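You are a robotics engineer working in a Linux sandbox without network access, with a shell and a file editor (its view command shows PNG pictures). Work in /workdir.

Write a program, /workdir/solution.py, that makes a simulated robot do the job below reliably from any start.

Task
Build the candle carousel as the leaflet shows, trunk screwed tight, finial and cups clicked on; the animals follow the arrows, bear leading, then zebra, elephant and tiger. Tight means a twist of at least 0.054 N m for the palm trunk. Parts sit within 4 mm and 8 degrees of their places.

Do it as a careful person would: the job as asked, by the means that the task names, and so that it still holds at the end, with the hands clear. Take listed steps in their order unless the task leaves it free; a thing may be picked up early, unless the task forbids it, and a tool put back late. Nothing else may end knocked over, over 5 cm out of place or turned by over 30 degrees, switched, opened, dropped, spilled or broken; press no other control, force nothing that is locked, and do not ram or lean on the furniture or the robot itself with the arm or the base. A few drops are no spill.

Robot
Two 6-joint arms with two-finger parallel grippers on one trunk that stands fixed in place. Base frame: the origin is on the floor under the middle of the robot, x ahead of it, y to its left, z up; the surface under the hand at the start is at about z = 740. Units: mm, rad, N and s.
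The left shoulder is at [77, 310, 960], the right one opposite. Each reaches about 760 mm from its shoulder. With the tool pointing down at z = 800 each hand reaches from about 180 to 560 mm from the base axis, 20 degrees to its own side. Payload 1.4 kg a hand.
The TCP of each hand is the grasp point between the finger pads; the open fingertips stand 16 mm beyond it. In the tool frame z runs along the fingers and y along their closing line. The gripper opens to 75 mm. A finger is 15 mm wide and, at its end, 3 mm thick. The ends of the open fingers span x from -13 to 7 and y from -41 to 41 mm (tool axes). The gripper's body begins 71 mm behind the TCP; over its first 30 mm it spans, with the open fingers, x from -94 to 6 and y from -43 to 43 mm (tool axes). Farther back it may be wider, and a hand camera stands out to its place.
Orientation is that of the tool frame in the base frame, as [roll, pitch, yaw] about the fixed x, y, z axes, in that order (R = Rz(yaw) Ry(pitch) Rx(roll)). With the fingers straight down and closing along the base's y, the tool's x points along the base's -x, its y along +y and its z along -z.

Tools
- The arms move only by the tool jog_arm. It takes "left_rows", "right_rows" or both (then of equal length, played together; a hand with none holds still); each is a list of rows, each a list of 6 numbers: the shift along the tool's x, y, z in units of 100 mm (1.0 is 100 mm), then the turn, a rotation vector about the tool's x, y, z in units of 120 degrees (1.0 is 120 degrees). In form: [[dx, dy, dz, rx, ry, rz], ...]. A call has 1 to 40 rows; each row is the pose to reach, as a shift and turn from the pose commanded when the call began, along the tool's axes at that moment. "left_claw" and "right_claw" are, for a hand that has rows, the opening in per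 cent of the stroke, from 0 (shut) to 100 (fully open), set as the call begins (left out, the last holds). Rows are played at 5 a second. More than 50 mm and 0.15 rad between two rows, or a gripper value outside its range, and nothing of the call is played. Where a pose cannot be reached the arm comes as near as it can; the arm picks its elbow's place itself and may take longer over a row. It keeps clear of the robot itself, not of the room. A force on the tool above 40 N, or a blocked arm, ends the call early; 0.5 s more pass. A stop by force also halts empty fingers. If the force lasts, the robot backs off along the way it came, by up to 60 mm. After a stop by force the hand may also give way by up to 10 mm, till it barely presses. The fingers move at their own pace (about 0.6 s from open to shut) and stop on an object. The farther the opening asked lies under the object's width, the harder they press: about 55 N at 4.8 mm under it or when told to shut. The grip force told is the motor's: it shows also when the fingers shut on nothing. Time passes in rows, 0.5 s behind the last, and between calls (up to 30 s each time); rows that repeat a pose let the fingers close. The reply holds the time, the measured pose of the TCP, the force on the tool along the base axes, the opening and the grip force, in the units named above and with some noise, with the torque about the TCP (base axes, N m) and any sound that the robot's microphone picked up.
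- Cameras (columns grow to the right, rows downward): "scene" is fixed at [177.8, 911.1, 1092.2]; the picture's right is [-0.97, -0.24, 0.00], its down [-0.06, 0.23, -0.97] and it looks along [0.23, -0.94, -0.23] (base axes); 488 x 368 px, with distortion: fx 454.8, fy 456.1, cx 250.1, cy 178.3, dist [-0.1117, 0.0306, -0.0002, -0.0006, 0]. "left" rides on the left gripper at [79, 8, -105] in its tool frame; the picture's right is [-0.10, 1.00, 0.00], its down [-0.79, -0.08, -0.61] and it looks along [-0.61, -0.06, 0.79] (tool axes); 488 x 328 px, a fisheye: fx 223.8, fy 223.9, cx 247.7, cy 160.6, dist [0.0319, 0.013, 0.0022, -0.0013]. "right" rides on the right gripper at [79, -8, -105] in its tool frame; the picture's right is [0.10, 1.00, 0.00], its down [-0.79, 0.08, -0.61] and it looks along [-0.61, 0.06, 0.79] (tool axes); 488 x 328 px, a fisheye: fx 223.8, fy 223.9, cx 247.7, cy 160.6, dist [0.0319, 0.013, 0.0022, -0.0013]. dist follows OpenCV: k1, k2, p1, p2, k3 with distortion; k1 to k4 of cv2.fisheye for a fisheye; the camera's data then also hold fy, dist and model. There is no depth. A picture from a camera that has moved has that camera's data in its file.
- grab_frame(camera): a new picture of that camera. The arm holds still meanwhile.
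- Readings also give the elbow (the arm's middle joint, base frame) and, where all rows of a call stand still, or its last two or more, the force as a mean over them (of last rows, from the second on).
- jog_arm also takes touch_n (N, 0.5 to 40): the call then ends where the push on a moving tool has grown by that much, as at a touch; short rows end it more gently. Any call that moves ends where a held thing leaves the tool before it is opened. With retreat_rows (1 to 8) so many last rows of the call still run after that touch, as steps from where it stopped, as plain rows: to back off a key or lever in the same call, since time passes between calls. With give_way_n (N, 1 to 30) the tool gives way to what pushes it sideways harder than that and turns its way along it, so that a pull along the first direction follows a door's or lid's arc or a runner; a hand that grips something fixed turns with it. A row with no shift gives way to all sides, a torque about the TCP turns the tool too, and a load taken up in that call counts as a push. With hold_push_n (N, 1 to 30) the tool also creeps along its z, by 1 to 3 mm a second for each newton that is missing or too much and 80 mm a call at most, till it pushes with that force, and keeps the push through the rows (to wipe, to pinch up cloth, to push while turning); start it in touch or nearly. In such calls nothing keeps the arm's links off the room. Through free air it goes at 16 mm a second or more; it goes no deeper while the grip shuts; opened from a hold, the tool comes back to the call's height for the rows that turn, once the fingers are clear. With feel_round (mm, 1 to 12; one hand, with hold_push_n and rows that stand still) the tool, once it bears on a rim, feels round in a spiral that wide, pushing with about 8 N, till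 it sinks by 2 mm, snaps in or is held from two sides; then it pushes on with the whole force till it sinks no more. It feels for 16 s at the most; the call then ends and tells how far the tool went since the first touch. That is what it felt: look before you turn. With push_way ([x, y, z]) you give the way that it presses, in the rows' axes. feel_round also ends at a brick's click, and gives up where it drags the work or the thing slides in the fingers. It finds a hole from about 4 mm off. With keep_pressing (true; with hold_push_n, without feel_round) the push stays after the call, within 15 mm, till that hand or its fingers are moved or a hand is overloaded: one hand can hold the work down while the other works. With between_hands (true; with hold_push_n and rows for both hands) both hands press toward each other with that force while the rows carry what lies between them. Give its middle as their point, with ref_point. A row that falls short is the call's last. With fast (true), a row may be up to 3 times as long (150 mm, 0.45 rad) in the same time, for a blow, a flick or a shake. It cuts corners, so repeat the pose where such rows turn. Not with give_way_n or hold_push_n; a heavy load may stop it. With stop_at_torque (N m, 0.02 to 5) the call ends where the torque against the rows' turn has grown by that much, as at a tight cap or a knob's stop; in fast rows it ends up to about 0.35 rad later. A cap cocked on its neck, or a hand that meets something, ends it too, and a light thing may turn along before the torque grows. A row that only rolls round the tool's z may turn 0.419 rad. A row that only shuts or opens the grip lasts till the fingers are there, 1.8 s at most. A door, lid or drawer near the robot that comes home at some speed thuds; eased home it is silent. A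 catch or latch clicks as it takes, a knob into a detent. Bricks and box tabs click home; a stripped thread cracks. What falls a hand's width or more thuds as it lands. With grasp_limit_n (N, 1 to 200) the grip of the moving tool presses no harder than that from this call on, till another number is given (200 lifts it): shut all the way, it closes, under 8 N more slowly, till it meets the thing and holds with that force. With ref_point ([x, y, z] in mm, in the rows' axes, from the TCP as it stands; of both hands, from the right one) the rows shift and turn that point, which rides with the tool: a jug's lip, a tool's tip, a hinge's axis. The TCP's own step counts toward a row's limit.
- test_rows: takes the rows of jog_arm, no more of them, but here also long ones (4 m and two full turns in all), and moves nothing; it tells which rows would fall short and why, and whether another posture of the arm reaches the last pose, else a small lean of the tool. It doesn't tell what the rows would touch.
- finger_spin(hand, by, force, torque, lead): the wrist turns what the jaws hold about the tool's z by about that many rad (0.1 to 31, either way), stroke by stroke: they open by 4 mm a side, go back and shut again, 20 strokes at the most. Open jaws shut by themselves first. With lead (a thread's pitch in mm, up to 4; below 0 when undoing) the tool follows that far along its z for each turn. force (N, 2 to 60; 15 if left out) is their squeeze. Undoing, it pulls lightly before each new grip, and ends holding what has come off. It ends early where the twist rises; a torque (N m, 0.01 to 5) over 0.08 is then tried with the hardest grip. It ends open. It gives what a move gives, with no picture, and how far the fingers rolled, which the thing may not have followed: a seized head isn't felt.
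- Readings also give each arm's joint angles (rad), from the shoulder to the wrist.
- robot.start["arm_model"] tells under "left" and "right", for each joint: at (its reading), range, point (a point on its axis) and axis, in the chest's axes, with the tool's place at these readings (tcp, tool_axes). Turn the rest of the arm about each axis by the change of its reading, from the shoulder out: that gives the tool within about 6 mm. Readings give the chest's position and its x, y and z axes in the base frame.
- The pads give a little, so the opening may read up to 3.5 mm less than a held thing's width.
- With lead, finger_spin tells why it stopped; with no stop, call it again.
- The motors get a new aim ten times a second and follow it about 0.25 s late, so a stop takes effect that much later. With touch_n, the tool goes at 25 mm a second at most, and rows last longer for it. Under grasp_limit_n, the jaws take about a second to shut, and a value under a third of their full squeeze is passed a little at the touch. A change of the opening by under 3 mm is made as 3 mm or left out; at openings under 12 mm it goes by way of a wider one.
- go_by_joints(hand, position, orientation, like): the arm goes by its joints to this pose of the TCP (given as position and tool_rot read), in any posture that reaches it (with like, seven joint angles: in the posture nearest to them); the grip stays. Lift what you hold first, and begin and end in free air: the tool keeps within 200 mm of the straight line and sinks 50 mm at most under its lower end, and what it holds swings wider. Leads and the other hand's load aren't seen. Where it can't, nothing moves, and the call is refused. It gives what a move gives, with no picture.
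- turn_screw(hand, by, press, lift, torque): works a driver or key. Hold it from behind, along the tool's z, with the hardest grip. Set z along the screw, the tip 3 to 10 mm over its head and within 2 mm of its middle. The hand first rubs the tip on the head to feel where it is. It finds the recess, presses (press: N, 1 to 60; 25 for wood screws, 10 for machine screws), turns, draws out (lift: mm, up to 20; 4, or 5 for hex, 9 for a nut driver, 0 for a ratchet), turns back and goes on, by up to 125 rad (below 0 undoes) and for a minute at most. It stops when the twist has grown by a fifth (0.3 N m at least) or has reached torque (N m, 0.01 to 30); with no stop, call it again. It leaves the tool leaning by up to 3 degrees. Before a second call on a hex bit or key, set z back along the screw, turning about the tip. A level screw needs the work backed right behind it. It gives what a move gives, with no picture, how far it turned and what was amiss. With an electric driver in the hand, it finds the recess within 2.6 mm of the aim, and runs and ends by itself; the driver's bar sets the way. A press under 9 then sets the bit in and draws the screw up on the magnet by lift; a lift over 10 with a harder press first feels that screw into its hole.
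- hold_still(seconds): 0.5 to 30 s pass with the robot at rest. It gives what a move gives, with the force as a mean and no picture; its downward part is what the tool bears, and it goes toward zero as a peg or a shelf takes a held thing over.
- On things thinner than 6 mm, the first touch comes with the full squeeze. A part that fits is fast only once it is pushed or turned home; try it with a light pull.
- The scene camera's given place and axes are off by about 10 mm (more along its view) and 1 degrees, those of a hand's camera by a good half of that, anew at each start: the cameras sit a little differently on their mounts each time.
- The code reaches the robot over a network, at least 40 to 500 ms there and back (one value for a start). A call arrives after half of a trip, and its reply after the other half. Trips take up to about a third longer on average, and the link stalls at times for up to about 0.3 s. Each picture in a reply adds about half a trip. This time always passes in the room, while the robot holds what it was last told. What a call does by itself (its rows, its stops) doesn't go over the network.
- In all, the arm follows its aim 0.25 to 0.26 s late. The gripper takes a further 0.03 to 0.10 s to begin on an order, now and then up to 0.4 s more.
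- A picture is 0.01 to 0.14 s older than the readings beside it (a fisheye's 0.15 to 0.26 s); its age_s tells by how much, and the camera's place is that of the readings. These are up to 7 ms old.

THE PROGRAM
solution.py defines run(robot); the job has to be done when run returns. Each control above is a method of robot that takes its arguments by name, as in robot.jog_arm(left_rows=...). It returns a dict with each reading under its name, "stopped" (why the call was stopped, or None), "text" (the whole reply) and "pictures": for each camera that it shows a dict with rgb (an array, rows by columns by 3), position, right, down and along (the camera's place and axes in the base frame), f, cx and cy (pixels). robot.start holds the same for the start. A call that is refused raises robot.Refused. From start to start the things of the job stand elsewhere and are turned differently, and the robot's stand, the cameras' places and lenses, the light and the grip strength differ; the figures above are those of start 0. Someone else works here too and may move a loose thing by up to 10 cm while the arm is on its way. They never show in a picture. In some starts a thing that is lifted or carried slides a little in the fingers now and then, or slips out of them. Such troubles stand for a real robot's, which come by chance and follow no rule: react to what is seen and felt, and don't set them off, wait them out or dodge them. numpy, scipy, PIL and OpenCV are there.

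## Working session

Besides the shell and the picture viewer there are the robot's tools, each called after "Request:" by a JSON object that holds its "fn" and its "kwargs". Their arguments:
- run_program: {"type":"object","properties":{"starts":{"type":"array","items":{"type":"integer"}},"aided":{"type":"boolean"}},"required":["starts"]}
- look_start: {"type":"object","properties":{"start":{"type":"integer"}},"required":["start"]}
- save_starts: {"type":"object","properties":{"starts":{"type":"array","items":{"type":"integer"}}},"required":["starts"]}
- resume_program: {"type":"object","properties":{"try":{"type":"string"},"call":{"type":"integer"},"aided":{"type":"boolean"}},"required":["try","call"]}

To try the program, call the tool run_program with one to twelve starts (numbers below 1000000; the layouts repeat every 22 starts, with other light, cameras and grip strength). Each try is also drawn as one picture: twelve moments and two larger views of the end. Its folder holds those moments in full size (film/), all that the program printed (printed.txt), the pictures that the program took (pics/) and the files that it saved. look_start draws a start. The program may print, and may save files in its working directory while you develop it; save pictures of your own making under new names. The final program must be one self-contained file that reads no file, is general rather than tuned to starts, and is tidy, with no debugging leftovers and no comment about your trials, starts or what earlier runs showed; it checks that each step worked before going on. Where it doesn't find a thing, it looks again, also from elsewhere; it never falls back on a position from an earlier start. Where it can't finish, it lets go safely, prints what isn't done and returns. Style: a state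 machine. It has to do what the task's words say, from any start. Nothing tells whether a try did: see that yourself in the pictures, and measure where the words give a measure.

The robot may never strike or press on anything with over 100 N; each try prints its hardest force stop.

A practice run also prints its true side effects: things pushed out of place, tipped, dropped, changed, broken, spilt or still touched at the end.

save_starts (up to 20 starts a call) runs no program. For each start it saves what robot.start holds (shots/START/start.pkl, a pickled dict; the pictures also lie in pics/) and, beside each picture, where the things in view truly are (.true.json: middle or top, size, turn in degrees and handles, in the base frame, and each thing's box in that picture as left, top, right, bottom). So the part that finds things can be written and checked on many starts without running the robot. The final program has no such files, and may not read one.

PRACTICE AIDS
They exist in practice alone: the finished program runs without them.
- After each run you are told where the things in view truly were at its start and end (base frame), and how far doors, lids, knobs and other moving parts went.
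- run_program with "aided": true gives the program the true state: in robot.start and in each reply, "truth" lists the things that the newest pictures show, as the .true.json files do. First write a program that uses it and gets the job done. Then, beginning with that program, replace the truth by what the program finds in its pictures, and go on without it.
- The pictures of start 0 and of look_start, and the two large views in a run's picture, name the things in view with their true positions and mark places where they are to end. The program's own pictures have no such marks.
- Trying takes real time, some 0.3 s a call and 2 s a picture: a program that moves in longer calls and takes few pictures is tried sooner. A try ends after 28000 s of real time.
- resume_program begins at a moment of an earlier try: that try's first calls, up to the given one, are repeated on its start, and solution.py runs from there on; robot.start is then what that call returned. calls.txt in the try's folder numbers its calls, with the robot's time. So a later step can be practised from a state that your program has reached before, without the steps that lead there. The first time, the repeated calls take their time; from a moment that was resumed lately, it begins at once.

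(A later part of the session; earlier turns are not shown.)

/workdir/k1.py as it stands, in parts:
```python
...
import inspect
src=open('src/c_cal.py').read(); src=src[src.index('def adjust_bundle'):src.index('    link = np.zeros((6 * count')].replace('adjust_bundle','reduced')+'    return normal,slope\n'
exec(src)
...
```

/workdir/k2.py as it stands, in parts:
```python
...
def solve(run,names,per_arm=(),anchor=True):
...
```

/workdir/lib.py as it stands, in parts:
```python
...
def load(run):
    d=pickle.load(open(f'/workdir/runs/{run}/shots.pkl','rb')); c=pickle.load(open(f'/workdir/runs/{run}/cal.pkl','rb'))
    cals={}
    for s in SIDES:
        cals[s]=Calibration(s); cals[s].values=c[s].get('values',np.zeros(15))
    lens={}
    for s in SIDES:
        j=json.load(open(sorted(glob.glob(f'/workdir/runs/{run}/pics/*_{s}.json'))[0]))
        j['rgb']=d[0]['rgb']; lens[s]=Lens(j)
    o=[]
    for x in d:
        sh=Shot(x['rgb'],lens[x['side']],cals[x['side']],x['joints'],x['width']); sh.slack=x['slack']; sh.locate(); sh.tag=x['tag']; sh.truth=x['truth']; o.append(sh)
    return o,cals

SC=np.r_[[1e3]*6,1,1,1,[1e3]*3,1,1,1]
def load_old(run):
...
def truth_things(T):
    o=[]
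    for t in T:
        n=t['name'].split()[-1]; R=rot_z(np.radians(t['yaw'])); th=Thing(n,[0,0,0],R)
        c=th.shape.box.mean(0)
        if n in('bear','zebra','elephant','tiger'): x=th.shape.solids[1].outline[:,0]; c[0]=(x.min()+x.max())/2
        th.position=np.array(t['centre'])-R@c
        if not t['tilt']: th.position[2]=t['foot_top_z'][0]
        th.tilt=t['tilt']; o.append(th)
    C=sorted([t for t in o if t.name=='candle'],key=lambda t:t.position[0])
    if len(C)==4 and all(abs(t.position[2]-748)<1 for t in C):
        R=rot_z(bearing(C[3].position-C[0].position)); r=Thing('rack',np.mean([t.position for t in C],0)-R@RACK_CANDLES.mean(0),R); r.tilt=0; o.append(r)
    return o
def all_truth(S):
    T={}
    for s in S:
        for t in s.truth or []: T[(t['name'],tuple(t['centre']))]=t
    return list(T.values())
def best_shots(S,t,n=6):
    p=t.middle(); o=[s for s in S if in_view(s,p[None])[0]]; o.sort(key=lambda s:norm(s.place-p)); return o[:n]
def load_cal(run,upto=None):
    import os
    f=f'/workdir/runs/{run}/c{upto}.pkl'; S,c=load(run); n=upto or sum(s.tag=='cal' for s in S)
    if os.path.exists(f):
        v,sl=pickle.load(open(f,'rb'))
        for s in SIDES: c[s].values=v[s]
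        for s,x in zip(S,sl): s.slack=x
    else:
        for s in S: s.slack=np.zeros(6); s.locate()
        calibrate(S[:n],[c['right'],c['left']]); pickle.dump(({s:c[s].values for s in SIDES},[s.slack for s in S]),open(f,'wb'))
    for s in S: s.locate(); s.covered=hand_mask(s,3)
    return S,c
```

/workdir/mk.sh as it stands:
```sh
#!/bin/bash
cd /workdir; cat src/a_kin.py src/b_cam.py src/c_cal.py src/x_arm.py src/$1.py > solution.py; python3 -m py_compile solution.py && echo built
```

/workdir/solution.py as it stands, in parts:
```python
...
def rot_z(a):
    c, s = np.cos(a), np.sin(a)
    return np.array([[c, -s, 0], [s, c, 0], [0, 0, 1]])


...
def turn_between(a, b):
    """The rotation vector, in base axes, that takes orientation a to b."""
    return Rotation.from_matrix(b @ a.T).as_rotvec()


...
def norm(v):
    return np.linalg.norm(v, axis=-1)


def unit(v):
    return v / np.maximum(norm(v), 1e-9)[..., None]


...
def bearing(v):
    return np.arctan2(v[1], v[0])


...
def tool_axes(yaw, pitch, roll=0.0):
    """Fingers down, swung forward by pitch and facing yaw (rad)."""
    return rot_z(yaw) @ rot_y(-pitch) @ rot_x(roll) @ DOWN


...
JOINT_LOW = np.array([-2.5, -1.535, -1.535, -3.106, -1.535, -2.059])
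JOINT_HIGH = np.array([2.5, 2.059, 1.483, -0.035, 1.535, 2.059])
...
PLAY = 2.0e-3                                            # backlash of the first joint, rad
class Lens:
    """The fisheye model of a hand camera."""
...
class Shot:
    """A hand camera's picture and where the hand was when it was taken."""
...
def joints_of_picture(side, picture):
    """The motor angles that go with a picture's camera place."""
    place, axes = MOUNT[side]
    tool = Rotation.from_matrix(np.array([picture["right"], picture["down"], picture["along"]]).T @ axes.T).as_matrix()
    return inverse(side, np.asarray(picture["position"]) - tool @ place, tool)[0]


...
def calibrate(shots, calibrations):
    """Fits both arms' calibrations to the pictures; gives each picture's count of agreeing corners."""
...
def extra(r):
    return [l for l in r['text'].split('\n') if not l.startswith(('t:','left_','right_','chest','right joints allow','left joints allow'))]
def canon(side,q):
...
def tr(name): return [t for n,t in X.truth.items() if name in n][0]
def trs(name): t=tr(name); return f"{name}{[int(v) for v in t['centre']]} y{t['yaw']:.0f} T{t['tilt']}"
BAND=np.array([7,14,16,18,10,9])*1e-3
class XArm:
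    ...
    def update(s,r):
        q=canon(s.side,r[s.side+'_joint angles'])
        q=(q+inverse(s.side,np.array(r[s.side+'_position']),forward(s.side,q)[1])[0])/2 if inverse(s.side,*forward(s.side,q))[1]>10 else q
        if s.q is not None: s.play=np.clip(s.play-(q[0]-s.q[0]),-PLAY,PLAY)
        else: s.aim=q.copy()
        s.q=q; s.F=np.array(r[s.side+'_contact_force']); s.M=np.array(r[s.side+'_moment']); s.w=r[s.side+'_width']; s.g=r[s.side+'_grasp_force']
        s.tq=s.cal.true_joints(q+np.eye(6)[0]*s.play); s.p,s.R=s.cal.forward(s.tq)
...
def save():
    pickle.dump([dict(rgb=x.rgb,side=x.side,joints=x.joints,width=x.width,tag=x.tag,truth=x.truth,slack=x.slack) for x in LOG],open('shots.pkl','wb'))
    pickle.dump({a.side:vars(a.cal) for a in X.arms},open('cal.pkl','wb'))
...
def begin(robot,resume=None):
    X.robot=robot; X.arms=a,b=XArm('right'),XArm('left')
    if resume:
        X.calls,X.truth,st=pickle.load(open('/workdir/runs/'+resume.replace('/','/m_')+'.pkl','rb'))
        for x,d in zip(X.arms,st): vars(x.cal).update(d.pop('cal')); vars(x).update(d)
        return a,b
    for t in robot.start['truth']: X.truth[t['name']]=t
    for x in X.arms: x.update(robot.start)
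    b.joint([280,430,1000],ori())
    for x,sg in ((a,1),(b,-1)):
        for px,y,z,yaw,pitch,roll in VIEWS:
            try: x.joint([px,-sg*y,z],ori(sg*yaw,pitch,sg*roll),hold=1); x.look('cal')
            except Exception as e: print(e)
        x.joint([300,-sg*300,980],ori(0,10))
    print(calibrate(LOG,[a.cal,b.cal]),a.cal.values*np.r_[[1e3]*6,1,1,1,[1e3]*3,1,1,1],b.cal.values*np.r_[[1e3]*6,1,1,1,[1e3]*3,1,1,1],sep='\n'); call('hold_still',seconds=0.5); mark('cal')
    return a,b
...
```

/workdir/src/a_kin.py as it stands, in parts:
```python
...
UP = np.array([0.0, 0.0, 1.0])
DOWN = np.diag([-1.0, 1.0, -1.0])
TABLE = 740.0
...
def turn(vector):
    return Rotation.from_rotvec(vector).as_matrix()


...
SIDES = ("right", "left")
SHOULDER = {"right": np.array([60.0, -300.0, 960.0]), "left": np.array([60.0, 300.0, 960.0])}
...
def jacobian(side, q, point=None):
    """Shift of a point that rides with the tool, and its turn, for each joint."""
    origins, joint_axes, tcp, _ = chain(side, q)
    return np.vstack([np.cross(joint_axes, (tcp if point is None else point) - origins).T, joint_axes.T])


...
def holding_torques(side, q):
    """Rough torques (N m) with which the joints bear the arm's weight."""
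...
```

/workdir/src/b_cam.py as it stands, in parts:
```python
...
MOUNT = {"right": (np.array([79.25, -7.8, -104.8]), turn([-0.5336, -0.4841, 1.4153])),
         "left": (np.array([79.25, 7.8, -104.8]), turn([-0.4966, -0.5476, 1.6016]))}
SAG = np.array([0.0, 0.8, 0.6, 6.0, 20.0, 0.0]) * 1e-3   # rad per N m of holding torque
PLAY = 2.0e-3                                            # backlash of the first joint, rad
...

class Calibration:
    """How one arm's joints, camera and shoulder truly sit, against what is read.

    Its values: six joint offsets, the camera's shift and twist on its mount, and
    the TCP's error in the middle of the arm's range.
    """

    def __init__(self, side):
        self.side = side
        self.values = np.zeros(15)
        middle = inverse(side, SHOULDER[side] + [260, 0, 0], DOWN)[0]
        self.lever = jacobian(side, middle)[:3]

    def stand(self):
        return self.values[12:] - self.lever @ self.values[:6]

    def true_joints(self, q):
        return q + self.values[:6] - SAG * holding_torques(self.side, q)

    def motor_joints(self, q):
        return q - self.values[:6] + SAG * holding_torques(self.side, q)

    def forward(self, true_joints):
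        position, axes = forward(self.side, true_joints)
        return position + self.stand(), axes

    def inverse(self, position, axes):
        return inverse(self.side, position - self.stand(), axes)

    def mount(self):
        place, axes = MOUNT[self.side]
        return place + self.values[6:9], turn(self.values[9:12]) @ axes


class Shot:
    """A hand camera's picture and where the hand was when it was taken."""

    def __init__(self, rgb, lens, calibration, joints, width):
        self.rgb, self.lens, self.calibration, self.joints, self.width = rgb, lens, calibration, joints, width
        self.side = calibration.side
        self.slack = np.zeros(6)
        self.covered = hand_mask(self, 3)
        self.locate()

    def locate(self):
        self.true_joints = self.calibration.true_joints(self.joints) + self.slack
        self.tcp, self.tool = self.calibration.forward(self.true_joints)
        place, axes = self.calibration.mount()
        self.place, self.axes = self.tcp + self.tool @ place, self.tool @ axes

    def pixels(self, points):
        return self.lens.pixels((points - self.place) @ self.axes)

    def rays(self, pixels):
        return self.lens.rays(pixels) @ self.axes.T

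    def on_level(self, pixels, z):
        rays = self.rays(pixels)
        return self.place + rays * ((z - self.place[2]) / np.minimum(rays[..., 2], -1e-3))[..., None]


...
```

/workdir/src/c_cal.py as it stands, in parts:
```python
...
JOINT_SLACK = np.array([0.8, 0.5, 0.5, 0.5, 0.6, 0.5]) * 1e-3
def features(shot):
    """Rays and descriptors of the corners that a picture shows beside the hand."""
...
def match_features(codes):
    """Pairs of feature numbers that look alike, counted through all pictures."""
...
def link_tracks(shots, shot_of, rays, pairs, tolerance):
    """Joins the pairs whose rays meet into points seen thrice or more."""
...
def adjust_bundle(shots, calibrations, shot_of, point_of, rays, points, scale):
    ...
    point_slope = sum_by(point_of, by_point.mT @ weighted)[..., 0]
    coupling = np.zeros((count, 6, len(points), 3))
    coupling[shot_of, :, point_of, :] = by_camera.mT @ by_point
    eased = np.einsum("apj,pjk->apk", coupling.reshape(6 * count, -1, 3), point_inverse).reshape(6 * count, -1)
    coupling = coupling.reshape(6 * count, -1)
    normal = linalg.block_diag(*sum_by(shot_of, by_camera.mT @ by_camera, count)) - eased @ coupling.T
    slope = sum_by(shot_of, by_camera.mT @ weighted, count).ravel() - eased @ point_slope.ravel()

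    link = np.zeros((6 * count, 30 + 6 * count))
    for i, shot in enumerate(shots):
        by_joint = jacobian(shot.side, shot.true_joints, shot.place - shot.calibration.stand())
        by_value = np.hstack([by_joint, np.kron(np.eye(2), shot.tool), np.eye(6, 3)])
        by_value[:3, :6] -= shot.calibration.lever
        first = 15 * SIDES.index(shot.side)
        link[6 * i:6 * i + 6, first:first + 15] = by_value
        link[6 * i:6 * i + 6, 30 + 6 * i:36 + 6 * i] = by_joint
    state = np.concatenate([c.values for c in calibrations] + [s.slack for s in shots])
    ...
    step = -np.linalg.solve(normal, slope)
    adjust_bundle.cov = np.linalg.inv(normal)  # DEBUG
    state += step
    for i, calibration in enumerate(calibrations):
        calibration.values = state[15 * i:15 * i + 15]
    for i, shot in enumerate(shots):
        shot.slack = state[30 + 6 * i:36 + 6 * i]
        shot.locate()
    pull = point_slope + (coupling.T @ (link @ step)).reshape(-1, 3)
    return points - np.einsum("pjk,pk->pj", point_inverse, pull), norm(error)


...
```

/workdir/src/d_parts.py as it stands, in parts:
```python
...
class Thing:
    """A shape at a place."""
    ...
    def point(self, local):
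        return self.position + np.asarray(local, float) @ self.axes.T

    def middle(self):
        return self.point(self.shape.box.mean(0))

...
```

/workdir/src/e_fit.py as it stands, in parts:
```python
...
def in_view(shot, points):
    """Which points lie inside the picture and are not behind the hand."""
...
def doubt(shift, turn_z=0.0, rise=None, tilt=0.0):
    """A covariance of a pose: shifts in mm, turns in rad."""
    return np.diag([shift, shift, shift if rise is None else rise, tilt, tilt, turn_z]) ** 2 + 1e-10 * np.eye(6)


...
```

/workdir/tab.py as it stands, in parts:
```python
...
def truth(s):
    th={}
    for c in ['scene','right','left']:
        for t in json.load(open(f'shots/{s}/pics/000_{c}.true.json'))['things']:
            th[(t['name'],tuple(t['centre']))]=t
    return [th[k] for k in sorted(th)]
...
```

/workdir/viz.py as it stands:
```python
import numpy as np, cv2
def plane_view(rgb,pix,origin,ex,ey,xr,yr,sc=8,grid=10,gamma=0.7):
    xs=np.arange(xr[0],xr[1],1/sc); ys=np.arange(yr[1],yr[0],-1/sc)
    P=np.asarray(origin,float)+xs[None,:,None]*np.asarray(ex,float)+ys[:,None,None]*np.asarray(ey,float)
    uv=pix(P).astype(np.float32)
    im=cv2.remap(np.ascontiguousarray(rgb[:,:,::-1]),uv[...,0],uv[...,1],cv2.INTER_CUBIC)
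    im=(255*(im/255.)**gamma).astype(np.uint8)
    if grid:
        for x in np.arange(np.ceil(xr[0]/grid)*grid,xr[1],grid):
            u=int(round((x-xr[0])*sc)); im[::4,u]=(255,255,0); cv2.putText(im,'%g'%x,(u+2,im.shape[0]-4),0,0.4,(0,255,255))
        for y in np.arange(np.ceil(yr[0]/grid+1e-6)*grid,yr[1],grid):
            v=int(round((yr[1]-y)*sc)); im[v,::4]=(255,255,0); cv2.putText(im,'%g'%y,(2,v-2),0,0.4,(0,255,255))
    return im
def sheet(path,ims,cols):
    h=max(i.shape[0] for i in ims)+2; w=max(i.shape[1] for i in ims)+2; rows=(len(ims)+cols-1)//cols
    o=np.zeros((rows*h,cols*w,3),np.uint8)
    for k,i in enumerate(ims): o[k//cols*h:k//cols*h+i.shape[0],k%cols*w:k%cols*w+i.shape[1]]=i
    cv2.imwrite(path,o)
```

View /workdir/start0/pics/000_scene.png

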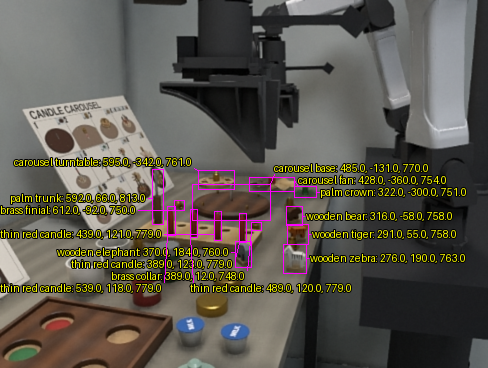

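View /workdir/start0/pics/000_right.png

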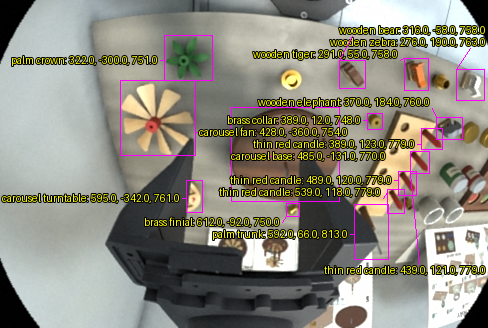

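```bash
cd /workdir && python3 - <<'E'
import re
s=open('src/b_cam.py').read()
a=s.index('class Calibration'); b=s.index('class Shot')
s=s[:a]+'''class Calibration:
    """How one arm's joints, camera and shoulder truly sit, against what is read.

    Its values: six joint offsets, the camera's shift and twist on its mount, the TCP's
    error in the middle of the arm's range, and the tilt of the whole arm about that point.
    """

    SPREAD = np.r_[0.012, 0.008, 0.008, 0.045, 0.04, 0.025, [5.0] * 3, [0.008] * 3, [3.0] * 3, 0.005, 0.007]
    USUAL = np.r_[np.zeros(16), -0.006]

    def __init__(self, side):
        self.side = side
        self.values = self.USUAL.copy()
        self.middle = SHOULDER[side] + [260, 0, 0]
        self.lever = jacobian(side, inverse(side, self.middle, DOWN)[0])[:3]

    def stand(self):
        return self.values[12:15] - self.lever @ self.values[:6]

    def tilt(self):
        return turn(np.r_[self.values[15:], 0.0])

    def true_joints(self, q):
        return q + self.values[:6] - SAG * holding_torques(self.side, q)

    def motor_joints(self, q):
        return q - self.values[:6] + SAG * holding_torques(self.side, q)

    def forward(self, true_joints):
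        position, axes = forward(self.side, true_joints)
        return self.middle + self.tilt() @ (position + self.stand() - self.middle), self.tilt() @ axes

    def inverse(self, position, axes):
        return inverse(self.side, (position - self.middle) @ self.tilt() + self.middle - self.stand(), self.tilt().T @ axes)

    def mount(self):
        place, axes = MOUNT[self.side]
        return place + self.values[6:9], turn(self.values[9:12]) @ axes


'''+s[b:]
s=s.replace('[0.0, 0.8, 0.6, 6.0, 20.0, 0.0]','[0.0, 0.65, 0.3, 6.0, 20.0, 0.0]')
open('src/b_cam.py','w').write(s)
s=open('src/c_cal.py').read()
s=re.sub(r'CALIBRATION_SPREAD = .*\n','',s)
a=s.index('    link = np.zeros((6 * count'); b=s.index('    pull = point_slope')
s=s[:a]+'''    size = len(Calibration.USUAL)
    link = np.zeros((6 * count, 2 * size + 6 * count))
    for i, shot in enumerate(shots):
        calibration = shot.calibration
        tcp, tool = forward(shot.side, shot.true_joints)
        by_joint = jacobian(shot.side, shot.true_joints, tcp + tool @ calibration.mount()[0])
        by_tilt = np.vstack([np.cross(np.eye(2, 3), shot.place - calibration.middle).T, np.eye(3, 2)])
        by_value = np.hstack([by_joint, np.kron(np.eye(2), shot.tool), np.eye(6, 3), by_tilt])
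        by_value[:3, :6] -= calibration.lever
        first = size * SIDES.index(shot.side)
        link[6 * i:6 * i + 6, first:first + size] = by_value
        link[6 * i:6 * i + 6, 2 * size + 6 * i:2 * size + 6 * i + 6] = by_joint
    state = np.concatenate([c.values for c in calibrations] + [s.slack for s in shots])
    usual = np.r_[np.tile(Calibration.USUAL, 2), np.zeros(6 * count)]
    prior = np.r_[np.tile(Calibration.SPREAD, 2), np.tile(JOINT_SLACK, count)] ** -2
    step = -np.linalg.solve(link.T @ normal @ link + np.diag(prior), link.T @ slope + prior * (state - usual))
    state += step
    for calibration, values in zip(calibrations, state[:2 * size].reshape(2, size)):
        calibration.values = values
    for shot, slack in zip(shots, state[2 * size:].reshape(count, 6)):
        shot.slack = slack
        shot.locate()
'''+s[b:]
s+='''

def level(shots, calibrations, feet):
    """Tilts and lifts both arms' frames so that points known to lie on the table do; gives that plane."""
    design = np.c_[np.ones(len(feet)), feet[:, :2] - [450, -100]]
    weights = np.ones(len(feet))
    for _ in range(6):
        weighted = design.T * weights / 0.5 ** 2
        plane = np.linalg.solve(weighted @ design + np.diag([6.0, 0.01, 0.01]) ** 2 * 0 + np.diag(np.array([6.0, 0.01, 0.01]) ** -2), weighted @ (feet[:, 2] - TABLE))
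        weights = 1 / (1 + (feet[:, 2] - TABLE - design @ plane) ** 2)
    tilt, pivot = np.array([-plane[2], plane[1], 0.0]), np.array([450, -100, TABLE + plane[0]])
    for calibration in calibrations:
        calibration.values[12:15] += np.cross(tilt, calibration.middle - pivot) - plane[0] * UP
        calibration.values[15:] += tilt[:2]
    for shot in shots:
        shot.locate()
    return plane
'''.replace(' + np.diag([6.0, 0.01, 0.01]) ** 2 * 0','')
open('src/c_cal.py','w').write(s)
s=open('lib.py').read()
s=s.replace("cals[s].values=c[s].get('values',np.zeros(15))","v=c[s].get('values',np.zeros(15)); cals[s].values[:len(v)]=v").replace("SC=np.r_[[1e3]*6,1,1,1,[1e3]*3,1,1,1]","SC=np.r_[[1e3]*6,1,1,1,[1e3]*3,1,1,1,1e3,1e3]").replace("c{upto}.pkl","d{upto}.pkl")
open('lib.py','w').write(s)
E
cat > f1.py <<'E'
from lib import *
import time
for run,n,m in (('007_start11',0,30),('008_start10',0,28),('010_start3',0,28),('010_start3',49,49)):
    S,c=load_cal(run,n or None); S=S[:m]
    TT=[t for t in truth_things(all_truth(S)) if not t.tilt]
    for it in range(2):
        E=[]; feet=[]
        for t in TT:
            if t.name in('candle','trunk','rack','base'): continue
            sh=best_shots(S,t,10); f=fit(t,sh,doubt(3,0.05,3)); f=fit(f,sh,doubt(1,0.02,1))
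            E.append(np.r_[t.position,f.position-t.position,f.match]); feet.append(f.position)
        E=np.array(E); A=np.c_[np.ones(len(E)),(E[:,:2]-[450,-100])/1000]; k=np.linalg.lstsq(A,E[:,3:6],rcond=None)[0]; print(run,k.T.ravel(),'resid',(E[:,3:6]-A@k).std(0),'match',E[:,6].mean().round(2))
        if not it: print('  plane',level(S,[c['right'],c['left']],np.array(feet))*[1,1e3,1e3])
    print(c['right'].values*SC,c['left'].values*SC,sep='\n'); print([(t.name,round(e,1)) for t,e in zip([t for t in TT if t.name not in('candle','trunk','rack','base')],E[:,5].tolist())])
E
time python3 f1.py
```

```text
007_start11 [ 1.27  4.44  1.81  0.69 -1.47 -1.68 -0.39 -4.13 -3.11] resid [0.99 0.55 1.41] match 0.61
  plane [-0.75 -7.59  0.55]
007_start11 [ 1.24  5.4   2.39  0.72 -1.59 -1.92  0.13  2.26 -4.15] resid [1.26 0.59 1.5 ] match 0.6
[  1.41  -5.51  -7.42  76.71  -8.01   8.07  -1.36  -1.25  -2.61  -7.02  -1.96  -0.08  -2.07   0.93  -0.46  -2.53 -10.94]
[  2.48   3.48  -5.08  19.42  -5.06  -2.36  -0.83  -8.42   4.45   8.85  -7.43   2.91  -1.28  -0.69  -0.13   0.87 -16.23]
[('collar', -1.2), ('turntable', 2.8), ('tiger', 0.2), ('elephant', 1.4), ('zebra', -0.0), ('bear', 1.6), ('crown', -0.1), ('fan', -0.6), ('cup', -3.7), ('cup', -1.5)]
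008_start10 [-0.31  3.38  1.87  0.63  2.73 -0.07 -1.45 -3.41  0.28] resid [0.96 0.37 1.25] match 0.68
  plane [-1.47 -1.11  1.96]
008_start10 [-0.36  3.23  2.04  0.69  2.93 -0.17 -0.01 -2.25 -1.73] resid [0.99 0.4  1.28] match 0.68
[  2.46   5.58  -4.65  43.8    4.2  -33.19  -8.3   10.21   5.25  -0.49  -0.08   0.36  -0.59   0.38   1.95  -2.55 -10.58]
[ 1.2  -1.56 -1.15 20.28 -4.46 -1.81  4.54  2.63 -4.32 -3.17 -1.33 -0.54  0.1   0.48  0.31 -0.96 -3.64]
[('collar', -0.5), ('turntable', 2.0), ('tiger', 0.9), ('elephant', -0.1), ('zebra', 2.1), ('bear', -0.4), ('crown', -0.3), ('fan', -0.0), ('cup', -2.8)]
010_start3 [ -3.12   3.58  -1.92   0.4    1.95   1.96  -2.83 -12.17   4.05] resid [0.31 0.55 1.29] match 0.75
  plane [ -2.43 -12.75   5.34]
010_start3 [-3.77 -2.06 -1.86  0.72  4.99  2.02 -0.43  3.88 -1.51] resid [0.45 0.58 1.24] match 0.75
[  2.9   11.99  -5.4   96.38  14.65 -56.52   6.7    3.74  -3.61   6.02   8.66   4.75  -3.17   0.69   0.75  -8.29 -18.44]
[  1.02  13.29 -11.43   1.27   2.11 -15.46   5.82   2.24 -11.04   2.09  -2.59   0.98  -2.51   1.69  -0.27  -4.19 -19.08]
[('collar', -0.9), ('turntable', 0.9), ('tiger', -0.4), ('elephant', 0.1), ('zebra', 0.6), ('bear', 0.5), ('crown', -0.1), ('fan', -0.6), ('cup', -3.9)]
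010_start3 [-2.11  1.14 -4.05  1.18  2.05  2.32 -2.34 -9.19  4.08] resid [0.38 0.45 0.58] match 0.67
  plane [-2.37 -8.83  3.97]
010_start3 [-2.44 -0.16 -4.23  1.32  2.66  2.28 -0.2  -1.78  0.06] resid [0.42 0.44 0.6 ] match 0.67
[  2.59  10.84  -1.92  93.79  13.17 -56.73   6.64   4.01  -3.32   5.37   7.73   4.72  -2.18   0.55   1.23  -6.8  -13.33]
[  0.84  12.63   4.37 -13.66   1.5  -15.85   5.35   2.69 -11.07   2.04  -2.31   1.12  -1.75   1.22   0.42  -2.44 -16.34]
[('collar', -0.4), ('turntable', -0.6), ('tiger', 0.0), ('elephant', 0.8), ('zebra', 0.7), ('bear', 0.2), ('crown', 0.5), ('fan', -0.7), ('cup', -1.0), ('cup', -0.8)]
real	0m34.910s
user	1m0.454s
sys	0m1.175s
```

```bash
cd /workdir && cat > f2.py <<'E'
from lib import *
ims=[]
for run,n,m in (('007_start11',0,30),('008_start10',0,28),('010_start3',0,28)):
    S,c=load_cal(run,n or None); S=S[:m]
    rays,codes=zip(*(features(s) for s in S)); shot_of=np.repeat(np.arange(len(S)),[len(r) for r in rays]); rays,pairs=np.vstack(rays),match_features(codes)
    keep,po,P=link_tracks(S,shot_of,rays,pairs,0.006); n=np.bincount(po); P=P[n>=4]
    print(run,len(P),np.histogram(P[:,2],np.arange(728,760,2))[0])
    im=np.zeros((500,330,3),np.uint8)
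    for p in P:
        if abs(p[2]-740)<10: cv2.circle(im,(int((p[0]-150)/2.2),int((500-p[1])/2.2)),2,cv2.applyColorMap(np.uint8([[(p[2]-730)*12.7]]),cv2.COLORMAP_JET)[0,0].tolist(),-1)
    ims.append(im)
sheet('v/a.png',ims,3)
E
python3 f2.py
```

```text
007_start11 687 [ 0  1  0  2  1  4  3  3  5  8 12 19 15  9 14]
008_start10 774 [ 0  0  2  3  2  5  2  4  3 13  7 20 11  8 14]
010_start3 574 [ 0  3  5  7 11  5 12 15 11  8 17 14 12 27 16]
```

View /workdir/v/a.png

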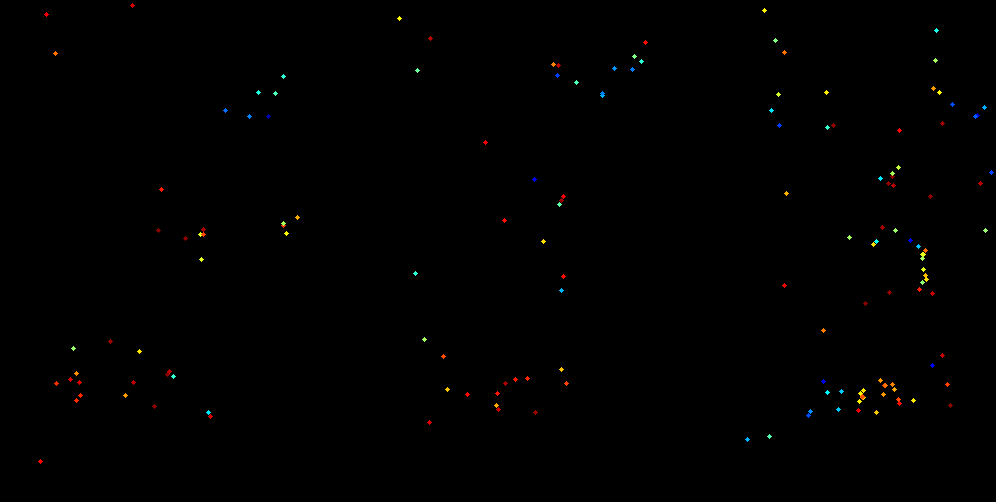

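```bash
cd /workdir && cat > src/f_arm.py <<'E'

# -------------------------------------------------------------------- arms

STIFFNESS = np.array([82, 100, 60, 9, 9, 6.5])           # of the joints' motors, N m per rad
FRICTION = np.array([5, 9, 12, 13, 7, 6]) * 1e-3         # how far a moving joint usually trails its aim, rad
STEP = np.array([0.8, 0.9, 1.0, 1.2, 1.5, 3.0]) * 1e-3   # smaller joint moves are not worth trying


class Trouble(Exception):
    """A step did not go as it should."""


class Arm:
    """Moves one hand to true poses, making up for its calibration, softness and friction."""

    def __init__(self, link, side):
        self.link, self.side, self.calibration = link, side, Calibration(side)
        self.joints, self.play = None, 0.0
        self.lag = np.array([-FRICTION, FRICTION])
        self.held = None

    def read(self, reply):
        q, way = reply[self.side + "_joint angles"], 1 if self.side == "right" else -1
        joints = np.array([way * q[0], q[1], q[3] - np.pi / 2, q[4] - np.pi / 2, -way * (q[5] - np.pi / 2), -way * q[6]])
        if self.joints is None:
            self.joints, self.aim = joints, joints
        self.play = np.clip(self.play - (joints[0] - self.joints[0]), -PLAY, PLAY)
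        self.joints, self.read_joints = joints, list(q)
        self.width, self.force = reply[self.side + "_width"], np.array(reply[self.side + "_contact_force"])
        self.moment = np.array(reply[self.side + "_moment"])
        self.locate()

    def locate(self):
        self.true_joints = self.calibration.true_joints(self.joints + np.eye(6)[0] * self.play)
        self.tcp, self.tool = self.calibration.forward(self.true_joints)

    def solve(self, position, axes):
        joints, reach, _ = self.calibration.inverse(np.asarray(position, float), axes)
        joints = self.calibration.motor_joints(joints)
        if reach < 1 or min((joints - JOINT_LOW).min(), (JOINT_HIGH - joints).min()) < 0.02:
            raise Trouble(f"the {self.side} hand cannot reach {np.round(position)}")
        return joints

    def rows(self, aims):
        origin, axes = forward(self.side, self.aim)
        return [np.r_[(p - origin) @ axes / 100, turn_between(np.eye(3), axes.T @ r) / np.radians(120)].tolist()
                for p, r in (forward(self.side, q) for q in aims)]

    def drive(self, aims, opening=None, **options):
        """Plays motor aims; gives the reply."""
        if opening is not None:
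            options[self.side + "_claw"] = float(np.clip(opening / 0.75, 0, 100))
        for first in range(0, len(aims), 40):
            part = aims[first:first + 40]
            reply = self.link.call("jog_arm", **{self.side + "_rows": self.rows(part)}, **options)
            self.aim = part[-1]
            if reply["stopped"] or "out of reach" in reply["text"]:
                self.aim = self.joints
                break
        return reply

    def spaced(self, goals):
        """Motor aims that lead through some goals in steps that the robot takes."""
        aims, last = [], self.aim
        for goal in goals:
            for count in range(1, 200):
                steps = np.linspace(last, goal, count + 1)
                poses = [forward(self.side, q) for q in steps]
                if all(norm(a[0] - b[0]) < 40 and norm(turn_between(a[1], b[1])) < 0.14 for a, b in zip(poses, poses[1:])):
                    break
            aims += list(steps[1:])
            last = goal
        return aims

    def swing(self, position, axes, **options):
        """Goes to a pose by the joints, roughly."""
        self.goal = np.asarray(position, float), axes
        aims = self.spaced([self.solve(position, axes)])
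        reply = self.drive(aims + aims[-1:], **options)
        self.aim = np.clip(self.aim, self.joints - 1.5 * FRICTION, self.joints + 1.5 * FRICTION)
        return reply

    def glide(self, position, axes=None, pace=15.0, push=None, learn=True, **options):
        """Goes to a pose in a straight line, each joint led by its friction; push is a force to add at the end."""
        position, axes = np.asarray(position, float), self.goal[1] if axes is None else axes
        self.goal = position, axes
        twist = turn_between(self.tool, axes)
        count = int(max(1, np.ceil(norm(position - self.tcp) / pace), np.ceil(norm(twist) / 0.1)))
        start = self.joints
        at, aim, aims, way = start + np.eye(6)[0] * self.play, self.aim, [], np.zeros(6, int)
        for share in np.arange(1, count + 1) / count:
            wanted = self.solve(self.tcp + (position - self.tcp) * share, turn(twist * share) @ self.tool)
            moving = np.abs(wanted - at) > STEP
            way = np.where(moving, np.sign(wanted - at), way).astype(int)
            at = np.where(moving, wanted, at)
            aim = np.where(moving, wanted + self.lag[(way > 0) * 1, range(6)] + np.eye(6)[0] * way[0] * PLAY, aim)
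            aims.append(aim)
        if push is not None:
            give = jacobian(self.side, self.true_joints)[:3].T @ push / 1000 / STIFFNESS
            steps = int(np.ceil(norm(push) / 4))
            aims += [aim + give * k / steps for k in range(1, steps + 1)]
        aims = self.spaced(aims)
        reply = self.drive(aims + aims[-1:], **options)
        if learn and push is None and not reply["stopped"]:
            for joint in np.flatnonzero(way):
                row = int(way[joint] > 0)
                seen = np.clip(self.aim[joint] - self.joints[joint], -3 * FRICTION[joint], 3 * FRICTION[joint])
                self.lag[row, joint] += 0.7 * (seen - self.lag[row, joint])
        return reply

    def settle(self, tolerance=0.5, tries=5):
        for _ in range(tries):
            if norm((self.goal[0] - self.tcp) * [1, 1, 0.5]) < tolerance:
                break
            self.glide(*self.goal)
        return self.tcp - self.goal[0]

    def grip(self, opening, force=200):
        return self.drive([self.aim] * (1 if force == 200 else 5), opening, grasp_limit_n=force)

    def look(self):
        picture = self.link.call("grab_frame", camera=self.side)["pictures"][self.side]
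        joints = joints_of_picture(self.side, picture) + np.eye(6)[0] * self.play
        return Shot(picture["rgb"], Lens(picture), self.calibration, joints, self.width)
E
cat > src/x_arm.py <<'E'
import pickle,time,os
np.set_printoptions(precision=1,suppress=True,linewidth=190)
LOG=[]
def extra(r):
    return [l for l in r['text'].split('\n') if not l.startswith(('t:','left_','right_','chest','right joints allow','left joints allow'))]
def ori(y=0,p=0,r=0): return tool_axes(*np.radians([y,p,r]))
class X:
    robot=None; truth={}; calls=0; W={}; all=None
    @staticmethod
    def call(name,**kw):
        r=getattr(X.robot,name)(**kw); X.calls+=1
        for t in r.get('truth') or []: X.truth[t['name']]=t
        X.all=r.get('truth')
        if 't' in r:
            X.last=r
            for a in X.arms: a.read(r)
            ex=[l for l in extra(r) if 'sound' in l.lower() or 'reach' in l or 'click' in l]
            if r['stopped'] or ex: print('   [%d %s]'%(X.calls,name),r['stopped'],ex)
        return r
call=X.call
def tr(name): return [t for n,t in X.truth.items() if name in n][0]
def trs(name): t=tr(name); return f"{name}{[int(v) for v in t['centre']]} y{t['yaw']:.0f} T{t['tilt']}"
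def look(a,tag=None):
    sh=a.look(); sh.tag=tag; sh.truth=X.all; LOG.append(sh); return sh
def save():
    pickle.dump([dict(rgb=x.rgb,side=x.side,joints=x.joints,width=x.width,tag=x.tag,truth=x.truth,slack=x.slack) for x in LOG],open('shots.pkl','wb'))
    pickle.dump({a.side:vars(a.calibration) for a in X.arms},open('cal.pkl','wb'))
def mark(name):
    print('MARK',name,X.calls); pickle.dump((X.calls,X.truth,{k:(t.name,t.position,t.axes) for k,t in X.W.items()},[{k:(vars(v) if k=='calibration' else v) for k,v in vars(a).items() if k!='link'} for a in X.arms]),open('m_'+name+'.pkl','wb'))
VIEWS=[(290,330,960,0,-12,0),(420,330,950,0,0,0),(560,320,950,0,22,0),(520,200,960,20,30,-25),(400,230,950,80,5,0),(300,130,950,30,-5,0),(430,110,960,25,8,20),(560,100,960,20,42,0),(420,170,950,-30,18,-15),(370,170,960,-70,5,10),(330,270,1000,0,30,25),(300,20,1000,35,25,-20),(400,0,980,60,35,0),(340,230,1060,10,8,0),(470,260,1090,0,35,0)]
def truth_things(T):
    o=[]
    for t in T:
        n=t['name'].split()[-1]; R=rot_z(np.radians(t['yaw'])); th=Thing(n,[0,0,0],R)
        c=th.shape.box.mean(0)
        if n in('bear','zebra','elephant','tiger'): x=th.shape.solids[1].outline[:,0]; c[0]=(x.min()+x.max())/2
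        th.position=np.array(t['centre'])-R@c
        if not t['tilt']: th.position[2]=t['foot_top_z'][0]
        th.tilt=t['tilt']; o.append(th)
    C=sorted([t for t in o if t.name=='candle'],key=lambda t:t.position[0])
    if len(C)==4 and all(abs(t.position[2]-748)<1 for t in C):
        R=rot_z(bearing(C[3].position-C[0].position)); r=Thing('rack',np.mean([t.position for t in C],0)-R@RACK_CANDLES.mean(0),R); r.tilt=0; o.append(r)
    return o
def best_shots(S,t,n=6):
    p=t.middle(); o=[s for s in S if in_view(s,p[None])[0]]; o.sort(key=lambda s:norm(s.place-p)); return o[:n]
def begin(robot,resume=None):
    X.robot=robot; X.arms=a,b=Arm(X,'right'),Arm(X,'left')
    if resume:
        X.calls,X.truth,W,st=pickle.load(open('/workdir/runs/'+resume.replace('/','/m_')+'.pkl','rb'))
        X.W={k:Thing(*v) for k,v in W.items()}
        for x,d in zip(X.arms,st): vars(x.calibration).update(d.pop('calibration')); vars(x).update(d)
        return a,b
    for t in robot.start['truth']: X.truth[t['name']]=t
    for x in X.arms: x.read(robot.start)
    b.swing([280,430,1000],ori())
    for x,sg in ((a,1),(b,-1)):
        for px,y,z,yaw,pitch,roll in VIEWS:
            try: x.swing([px,-sg*y,z],ori(sg*yaw,pitch,sg*roll)); look(x,'cal')
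            except Trouble as e: print(e)
        x.swing([300,-sg*300,980],ori(0,10))
    C=[a.calibration,b.calibration]; calibrate(LOG,C)
    T={(t['name'],tuple(t['centre'])):t for s in LOG for t in s.truth or []}; TT=truth_things(T.values())
    for it in range(2):
        X.W={}
        for t in TT:
            f=t if t.tilt else fit(t,best_shots(LOG,t,10),doubt(3,0.05,0.3 if it else 3),[r for r in TT if r.name=='rack' and r is not t])
            X.W[t.name+(str(sum(k.startswith(t.name) for k in X.W)) if t.name in('cup','candle') else '')]=f
        if not it: print('level',level(LOG,C,np.array([t.position for t in X.W.values() if t.name in('collar','crown','fan','bear','tiger','zebra','elephant')]))*[1,1e3,1e3])
    call('hold_still',seconds=0.5); mark('cal')
    return a,b
def az(a,p): return np.degrees(bearing(np.array(p)-SHOULDER[a.side]))
def at(p,R,g=(0,0,8)): return np.array(p,float)-R@np.array(g,float)
def rise(a,z=900): a.glide([*a.goal[0][:2],z],pace=30,learn=False)
def others(k): return [t for n,t in X.W.items() if n!=k and norm(t.position-X.W[k].position)<200]
def inspect(a,k,R,h,spots=((0,0,60),(-45,35,45),(-45,-35,45)),prior=None,p=None):
    t=X.W[k]; S=[]; f=unit(-R[:,0]*[-1,-1,0]); f=np.cross(UP,R[:,1]); f=-unit(f); l=np.cross(UP,f)
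    for d in spots:
        a.swing((t.point([0,0,h]) if p is None else p)+f*d[0]+l*d[1]+UP*d[2],R); S.append(look(a,k))
    n=fit(t,S,doubt(2,0.03,0.7) if prior is None else prior,others(k)); print('inspect',k,n.position,'moved',n.position-t.position,'match %.2f'%n.match,'yaw %.1f'%np.degrees(n.yaw()),trs(t.name)); X.W[k]=n; return n
def held(a): k,p,R=a.held; return Thing(X.W[k].name,a.tcp+a.tool@p,a.tool@R)
def check(a,tag='',prior=None):
    s=look(a,'hand'); k,p,R=a.held; t=Thing(X.W[k].name,s.tcp+s.tool@p,s.tool@R); n=fit(t,[s],doubt(0.7,0.01,1.5,0.02) if prior is None else prior)
    print('  in hand',tag,'w',a.width,'shift',n.position-t.position,'tilt',np.degrees(turn_between(t.axes,n.axes)),'match %.2f'%n.match); return s,n
def pick(a,k,R,h,w,f=200,g=(0,0,6),top=900,spots=None):
    t=X.W[k]; p=at(t.point([0,0,h]),R,g); a.swing([*p[:2],top],R,opening=w); t=inspect(a,k,R,h) if spots is None else inspect(a,k,R,h,spots); p=at(t.point([0,0,h]),R,g)
    a.glide(p+[0,0,35],R); a.glide(p+[0,0,12]); e0=a.tcp-a.goal[0]; a.glide(p); e1=a.tcp-p; e=a.settle(0.6)
    a.grip(0,f); d=(t.position-a.tcp)@a.tool; y=(t.point([0,0,h])-a.tcp)@a.tool[:,1]; d[1]-=y; a.held=k,d,a.tool.T@t.axes
    print('picked',k,'err',e0,e1,e,'w',a.width,'after',a.tcp-p,'y %.1f'%y); a.glide(p+[0,0,30]); check(a,'lifted'); rise(a,top)
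def hand_for(a,p,R):
    return np.array(p,float)-R@a.held[1]
def sweep(a,p,R,offs,depth=8,above=3,names=()):
    t=hand_for(a,p,R)
    for o in offs:
        q=t+[o[0],o[1],0]; a.glide(q+[0,0,above+10],R); a.glide(q+[0,0,above+4]); a.glide(q+[0,0,above]); e1=a.tcp-a.goal[0]; a.settle(0.4,3); p0=a.tcp.copy(); f0=a.force.copy()
        a.glide(q-[0,0,depth],pace=3,learn=False)
        print(o,'first',e1,'from',p0-t,'to',a.tcp-t,'F',a.force-f0,'w',a.width,*[trs(n) for n in names])
        a.glide([*a.tcp[:2],t[2]+above+6],pace=8,learn=False)
E
cat > src/x_e7.py <<'E'
def run(robot):
    try:
        a,b=begin(robot); W=X.W
        R=ori(az(a,W['collar'].position),10); pick(a,'collar',R,9,45,g=(0,0,7))
        R=ori(az(a,W['base'].position),10); a.swing([*W['base'].position[:2],900],R); B=inspect(a,'base',R,60,((0,0,50),(-50,50,40),(-50,-50,40)))
        mark('collar'); print(a.lag*1e3)
        sweep(a,B.point([0,0,60]),R,[(0,0),(1,0),(-1,0),(0,1),(0,-1),(2,0),(-2,0),(0,2),(0,-2),(3,0),(-3,0),(0,3),(0,-3)],names=['base']); check(a); print(a.lag*1e3)
    finally: save()
E
cat > mk.sh <<'E'
#!/bin/bash
cd /workdir; cat src/[a-w]_*.py src/x_arm.py src/$1.py > solution.py; python3 -m py_compile solution.py && echo built
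E
./mk.sh x_e7
```

```text
built
```

Request:
{"fn": "run_program", "kwargs": {"starts": [10], "aided": true}}

```text
start 10: the program ran to its end; ended at 227 s after 179 calls; force stops 0; side effects: carousel collar is still touched; picture: runs/011_start10/film.png
truly, at the start (base frame, mm): carousel base middle [433.0, -115.0, 770.0], turned -90.0 degrees; brass collar middle [355.0, -245.0, 748.0], turned 118.0 degrees; carousel turntable middle [556.0, -384.0, 761.0], turned 95.0 degrees; wooden tiger middle [368.0, 178.0, 758.0], turned 9.0 degrees; wooden elephant middle [629.0, 183.0, 760.0], turned 52.0 degrees; wooden zebra middle [260.0, -157.0, 763.0], turned 68.0 degrees; wooden bear middle [292.0, -47.0, 758.0], turned -60.0 degrees; palm crown middle [284.0, -294.0, 751.0], turned 97.0 degrees; carousel fan middle [407.0, -352.0, 754.0], turned 95.0 degrees; thin red candle middle [318.0, 106.0, 779.0], turned 84.0 degrees; thin red candle middle [368.0, 101.0, 779.0], turned 84.0 degrees; thin red candle middle [417.0, 96.0, 779.0], turned 84.0 degrees; thin red candle middle [467.0, 91.0, 779.0], turned 84.0 degrees; palm trunk middle [517.0, 36.0, 813.0], turned 84.0 degrees; brass finial middle [492.0, 175.0, 750.0], turned 9.0 degrees; candle cup middle [603.0, 105.0, 755.0], turned -146.0 degrees
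truly, at the end (base frame, mm): carousel base middle [433.0, -115.0, 770.0], turned -90.0 degrees; brass collar middle [431.0, -116.0, 814.0], turned 139.0 degrees; carousel turntable middle [556.0, -384.0, 761.0], turned 95.0 degrees; wooden tiger middle [368.0, 178.0, 758.0], turned 9.0 degrees; wooden elephant middle [629.0, 183.0, 760.0], turned 52.0 degrees; wooden zebra middle [260.0, -157.0, 763.0], turned 68.0 degrees; wooden bear middle [292.0, -47.0, 758.0], turned -60.0 degrees; palm crown middle [284.0, -294.0, 751.0], turned 97.0 degrees; carousel fan middle [407.0, -352.0, 754.0], turned 95.0 degrees; thin red candle middle [318.0, 106.0, 779.0], turned 84.0 degrees; thin red candle middle [368.0, 101.0, 779.0], turned 84.0 degrees; thin red candle middle [417.0, 96.0, 779.0], turned 84.0 degrees; thin red candle middle [467.0, 91.0, 779.0], turned 84.0 degrees; palm trunk middle [517.0, 36.0, 813.0], turned 84.0 degrees; brass finial middle [492.0, 175.0, 750.0], turned 9.0 degrees; candle cup middle [603.0, 105.0, 755.0], turned -146.0 degrees
the right hand cannot reach [ 340 -230 1060]
the left hand cannot reach [ 340  230 1060]
level [-1.4 -3.1  3. ]
MARK cal 60
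inspect collar [ 354.8 -243.7  739.2] moved [ 1.1  1.1 -0.8] match 0.71 yaw 117.9 collar[355, -245, 748] y118 T0
picked collar err [-4.1  0.9 -1.7] [-0.6 -0.   0.8] [-0.1 -0.3  0.9] w 17.8 after [ 1.2 -0.8  1.1] y 1.0
  in hand lifted w 17.8 shift [ 2.3  1.  -1. ] tilt [ 0.2 -1.9  0. ] match 0.56
inspect base [ 432.8 -111.2  740.9] moved [-0.6  1.8  0.7] match 0.40 yaw -89.6 base[433, -115, 770] y-90 T0
MARK collar 83
[[ -7.9  -5.3  -6.8 -14.3  -3.    2.1]
 [ -4.9  14.4   1.3   4.9   5.    7.5]]
(0, 0) first [-0.1 -0.1 -0.5] from [-0.1 -0.1  2.5] to [-0.  -0.1 -2.5] F [-2.5 -0.3  5.5] w 17.8 base[433, -115, 770] y-90 T0
(1, 0) first [ 1.1 -0.5  0.2] from [ 0.6 -0.1  2. ] to [ 1.5  1.2 -2. ] F [-0.2 -1.3  3.4] w 17.5 base[433, -115, 770] y-90 T0
(-1, 0) first [-0.5 -0.3  0. ] from [-1.7 -0.4  2.7] to [ 0.1  0.8 -2.4] F [-1.6 -0.5  3.4] w 17.5 base[433, -115, 770] y-90 T0
(0, 1) first [-0.8 -0.  -1.8] from [-0.2  0.9  3.3] to [ 1.7  1.9 -2. ] F [-0.4 -0.6  6.3] w 17.5 base[433, -115, 770] y-90 T0
(0, -1) first [ 0.2 -0.3 -0.2] from [ 0.2 -1.3  2.8] to [-0.3 -2.6 -4.8] F [ 1.1 -0.3 -0.1] w 17.5 base[433, -115, 770] y-90 T0
(2, 0) first [-1.5  0.4 -1.2] from [-0.6 -1.1  3.6] to [ 0.9 -0.4 -2.4] F [-0.2 -0.5  4.4] w 17.5 base[433, -115, 770] y-90 T0
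(-2, 0) first [-1.1  0.5 -1. ] from [-1.8 -1.   3.6] to [-1.2  0.7 -1.9] F [-2.  -1.6  4.2] w 17.5 base[433, -115, 770] y-90 T0
(0, 2) first [-1.  -0.7 -1. ] from [0.2 3.  3.1] to [ 0.5  2.4 -1.9] F [-2.1 -0.1  2.8] w 17.5 base[433, -115, 770] y-90 T0
(0, -2) first [-0.8 -0.4 -0.2] from [ 1.2 -2.4  3.2] to [-0.2 -1.9 -6.2] F [ 0.1  0.1 -1.1] w 17.5 base[433, -115, 770] y-90 T0
(3, 0) first [0.4 0.1 0.3] from [ 3.7 -0.9  2.8] to [ 2.5  1.  -2. ] F [-0.8 -1.4  5.6] w 17.5 base[433, -115, 770] y-90 T0
(-3, 0) first [0.  0.6 0.1] from [-4.4  0.2  2.7] to [-3.5 -0.8 -2.4] F [-4.8 -1.2  3.3] w 17.5 base[433, -115, 770] y-90 T0
(0, 3) first [-1.   0.6 -0.1] from [0.1 3.3 2.8] to [-0.4  3.4 -2. ] F [-1.1  0.9  3.2] w 17.5 base[433, -115, 770] y-90 T0
(0, -3) first [0.9 0.6 2.1] from [-0.4 -3.3  2.8] to [ 0.4 -3.  -8. ] F [-0.2 -0.4 -0.4] w 17.5 base[433, -115, 770] y-90 T0
  in hand  w 17.5 shift [ 1.4  1.5 -0.6] tilt [ 0.7 -2.2  0. ] match 0.65
[[-5.3 -4.1 -3.7  2.7 -3.5 -3. ]
 [-0.3  6.8 -3.2 11.8  3.6  5. ]]
```

```bash
cd /workdir && cat > src/x_e8.py <<'E'
def run(robot):
    a,b=begin(robot,'011_start10/cal'); D=[]
    a.swing([430,-115,860],ori(26,10)); q0=a.solve([430,-115,860],ori(26,10))
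    def go(d,n=1):
        r=a.drive([q0+d*1e-3]*n); D.append(np.r_[d,(a.joints-q0)*1e3,r['right_position'],r['right_tool_rot'],r['t'],a.force,a.moment])
    for v in list(np.arange(0,30,1.5))+list(np.arange(30,-30,-1.5))+list(np.arange(-30,30,4))+list(np.arange(30,-30,-10)): go(v*np.array([.6,1,-1,1,1,1]))
    for A,dec,per in ((20,0.7,1),(20,0.7,2),(25,0.8,1),(-25,0.8,1),(-20,0.7,2)):
        go(np.array([.6,1,-1,1,1,1])*30*np.sign(-A))
        a.drive([q0+FRICTION/0.012*A*1e-3*(-dec)**k*[1,1,-1,1,1,1] for k in range(9) for _ in range(per)]+[q0]); go(np.zeros(6))
    np.save('D.npy',np.array(D)); print(X.last['text'])
E
./mk.sh x_e8
```

```text
built
```

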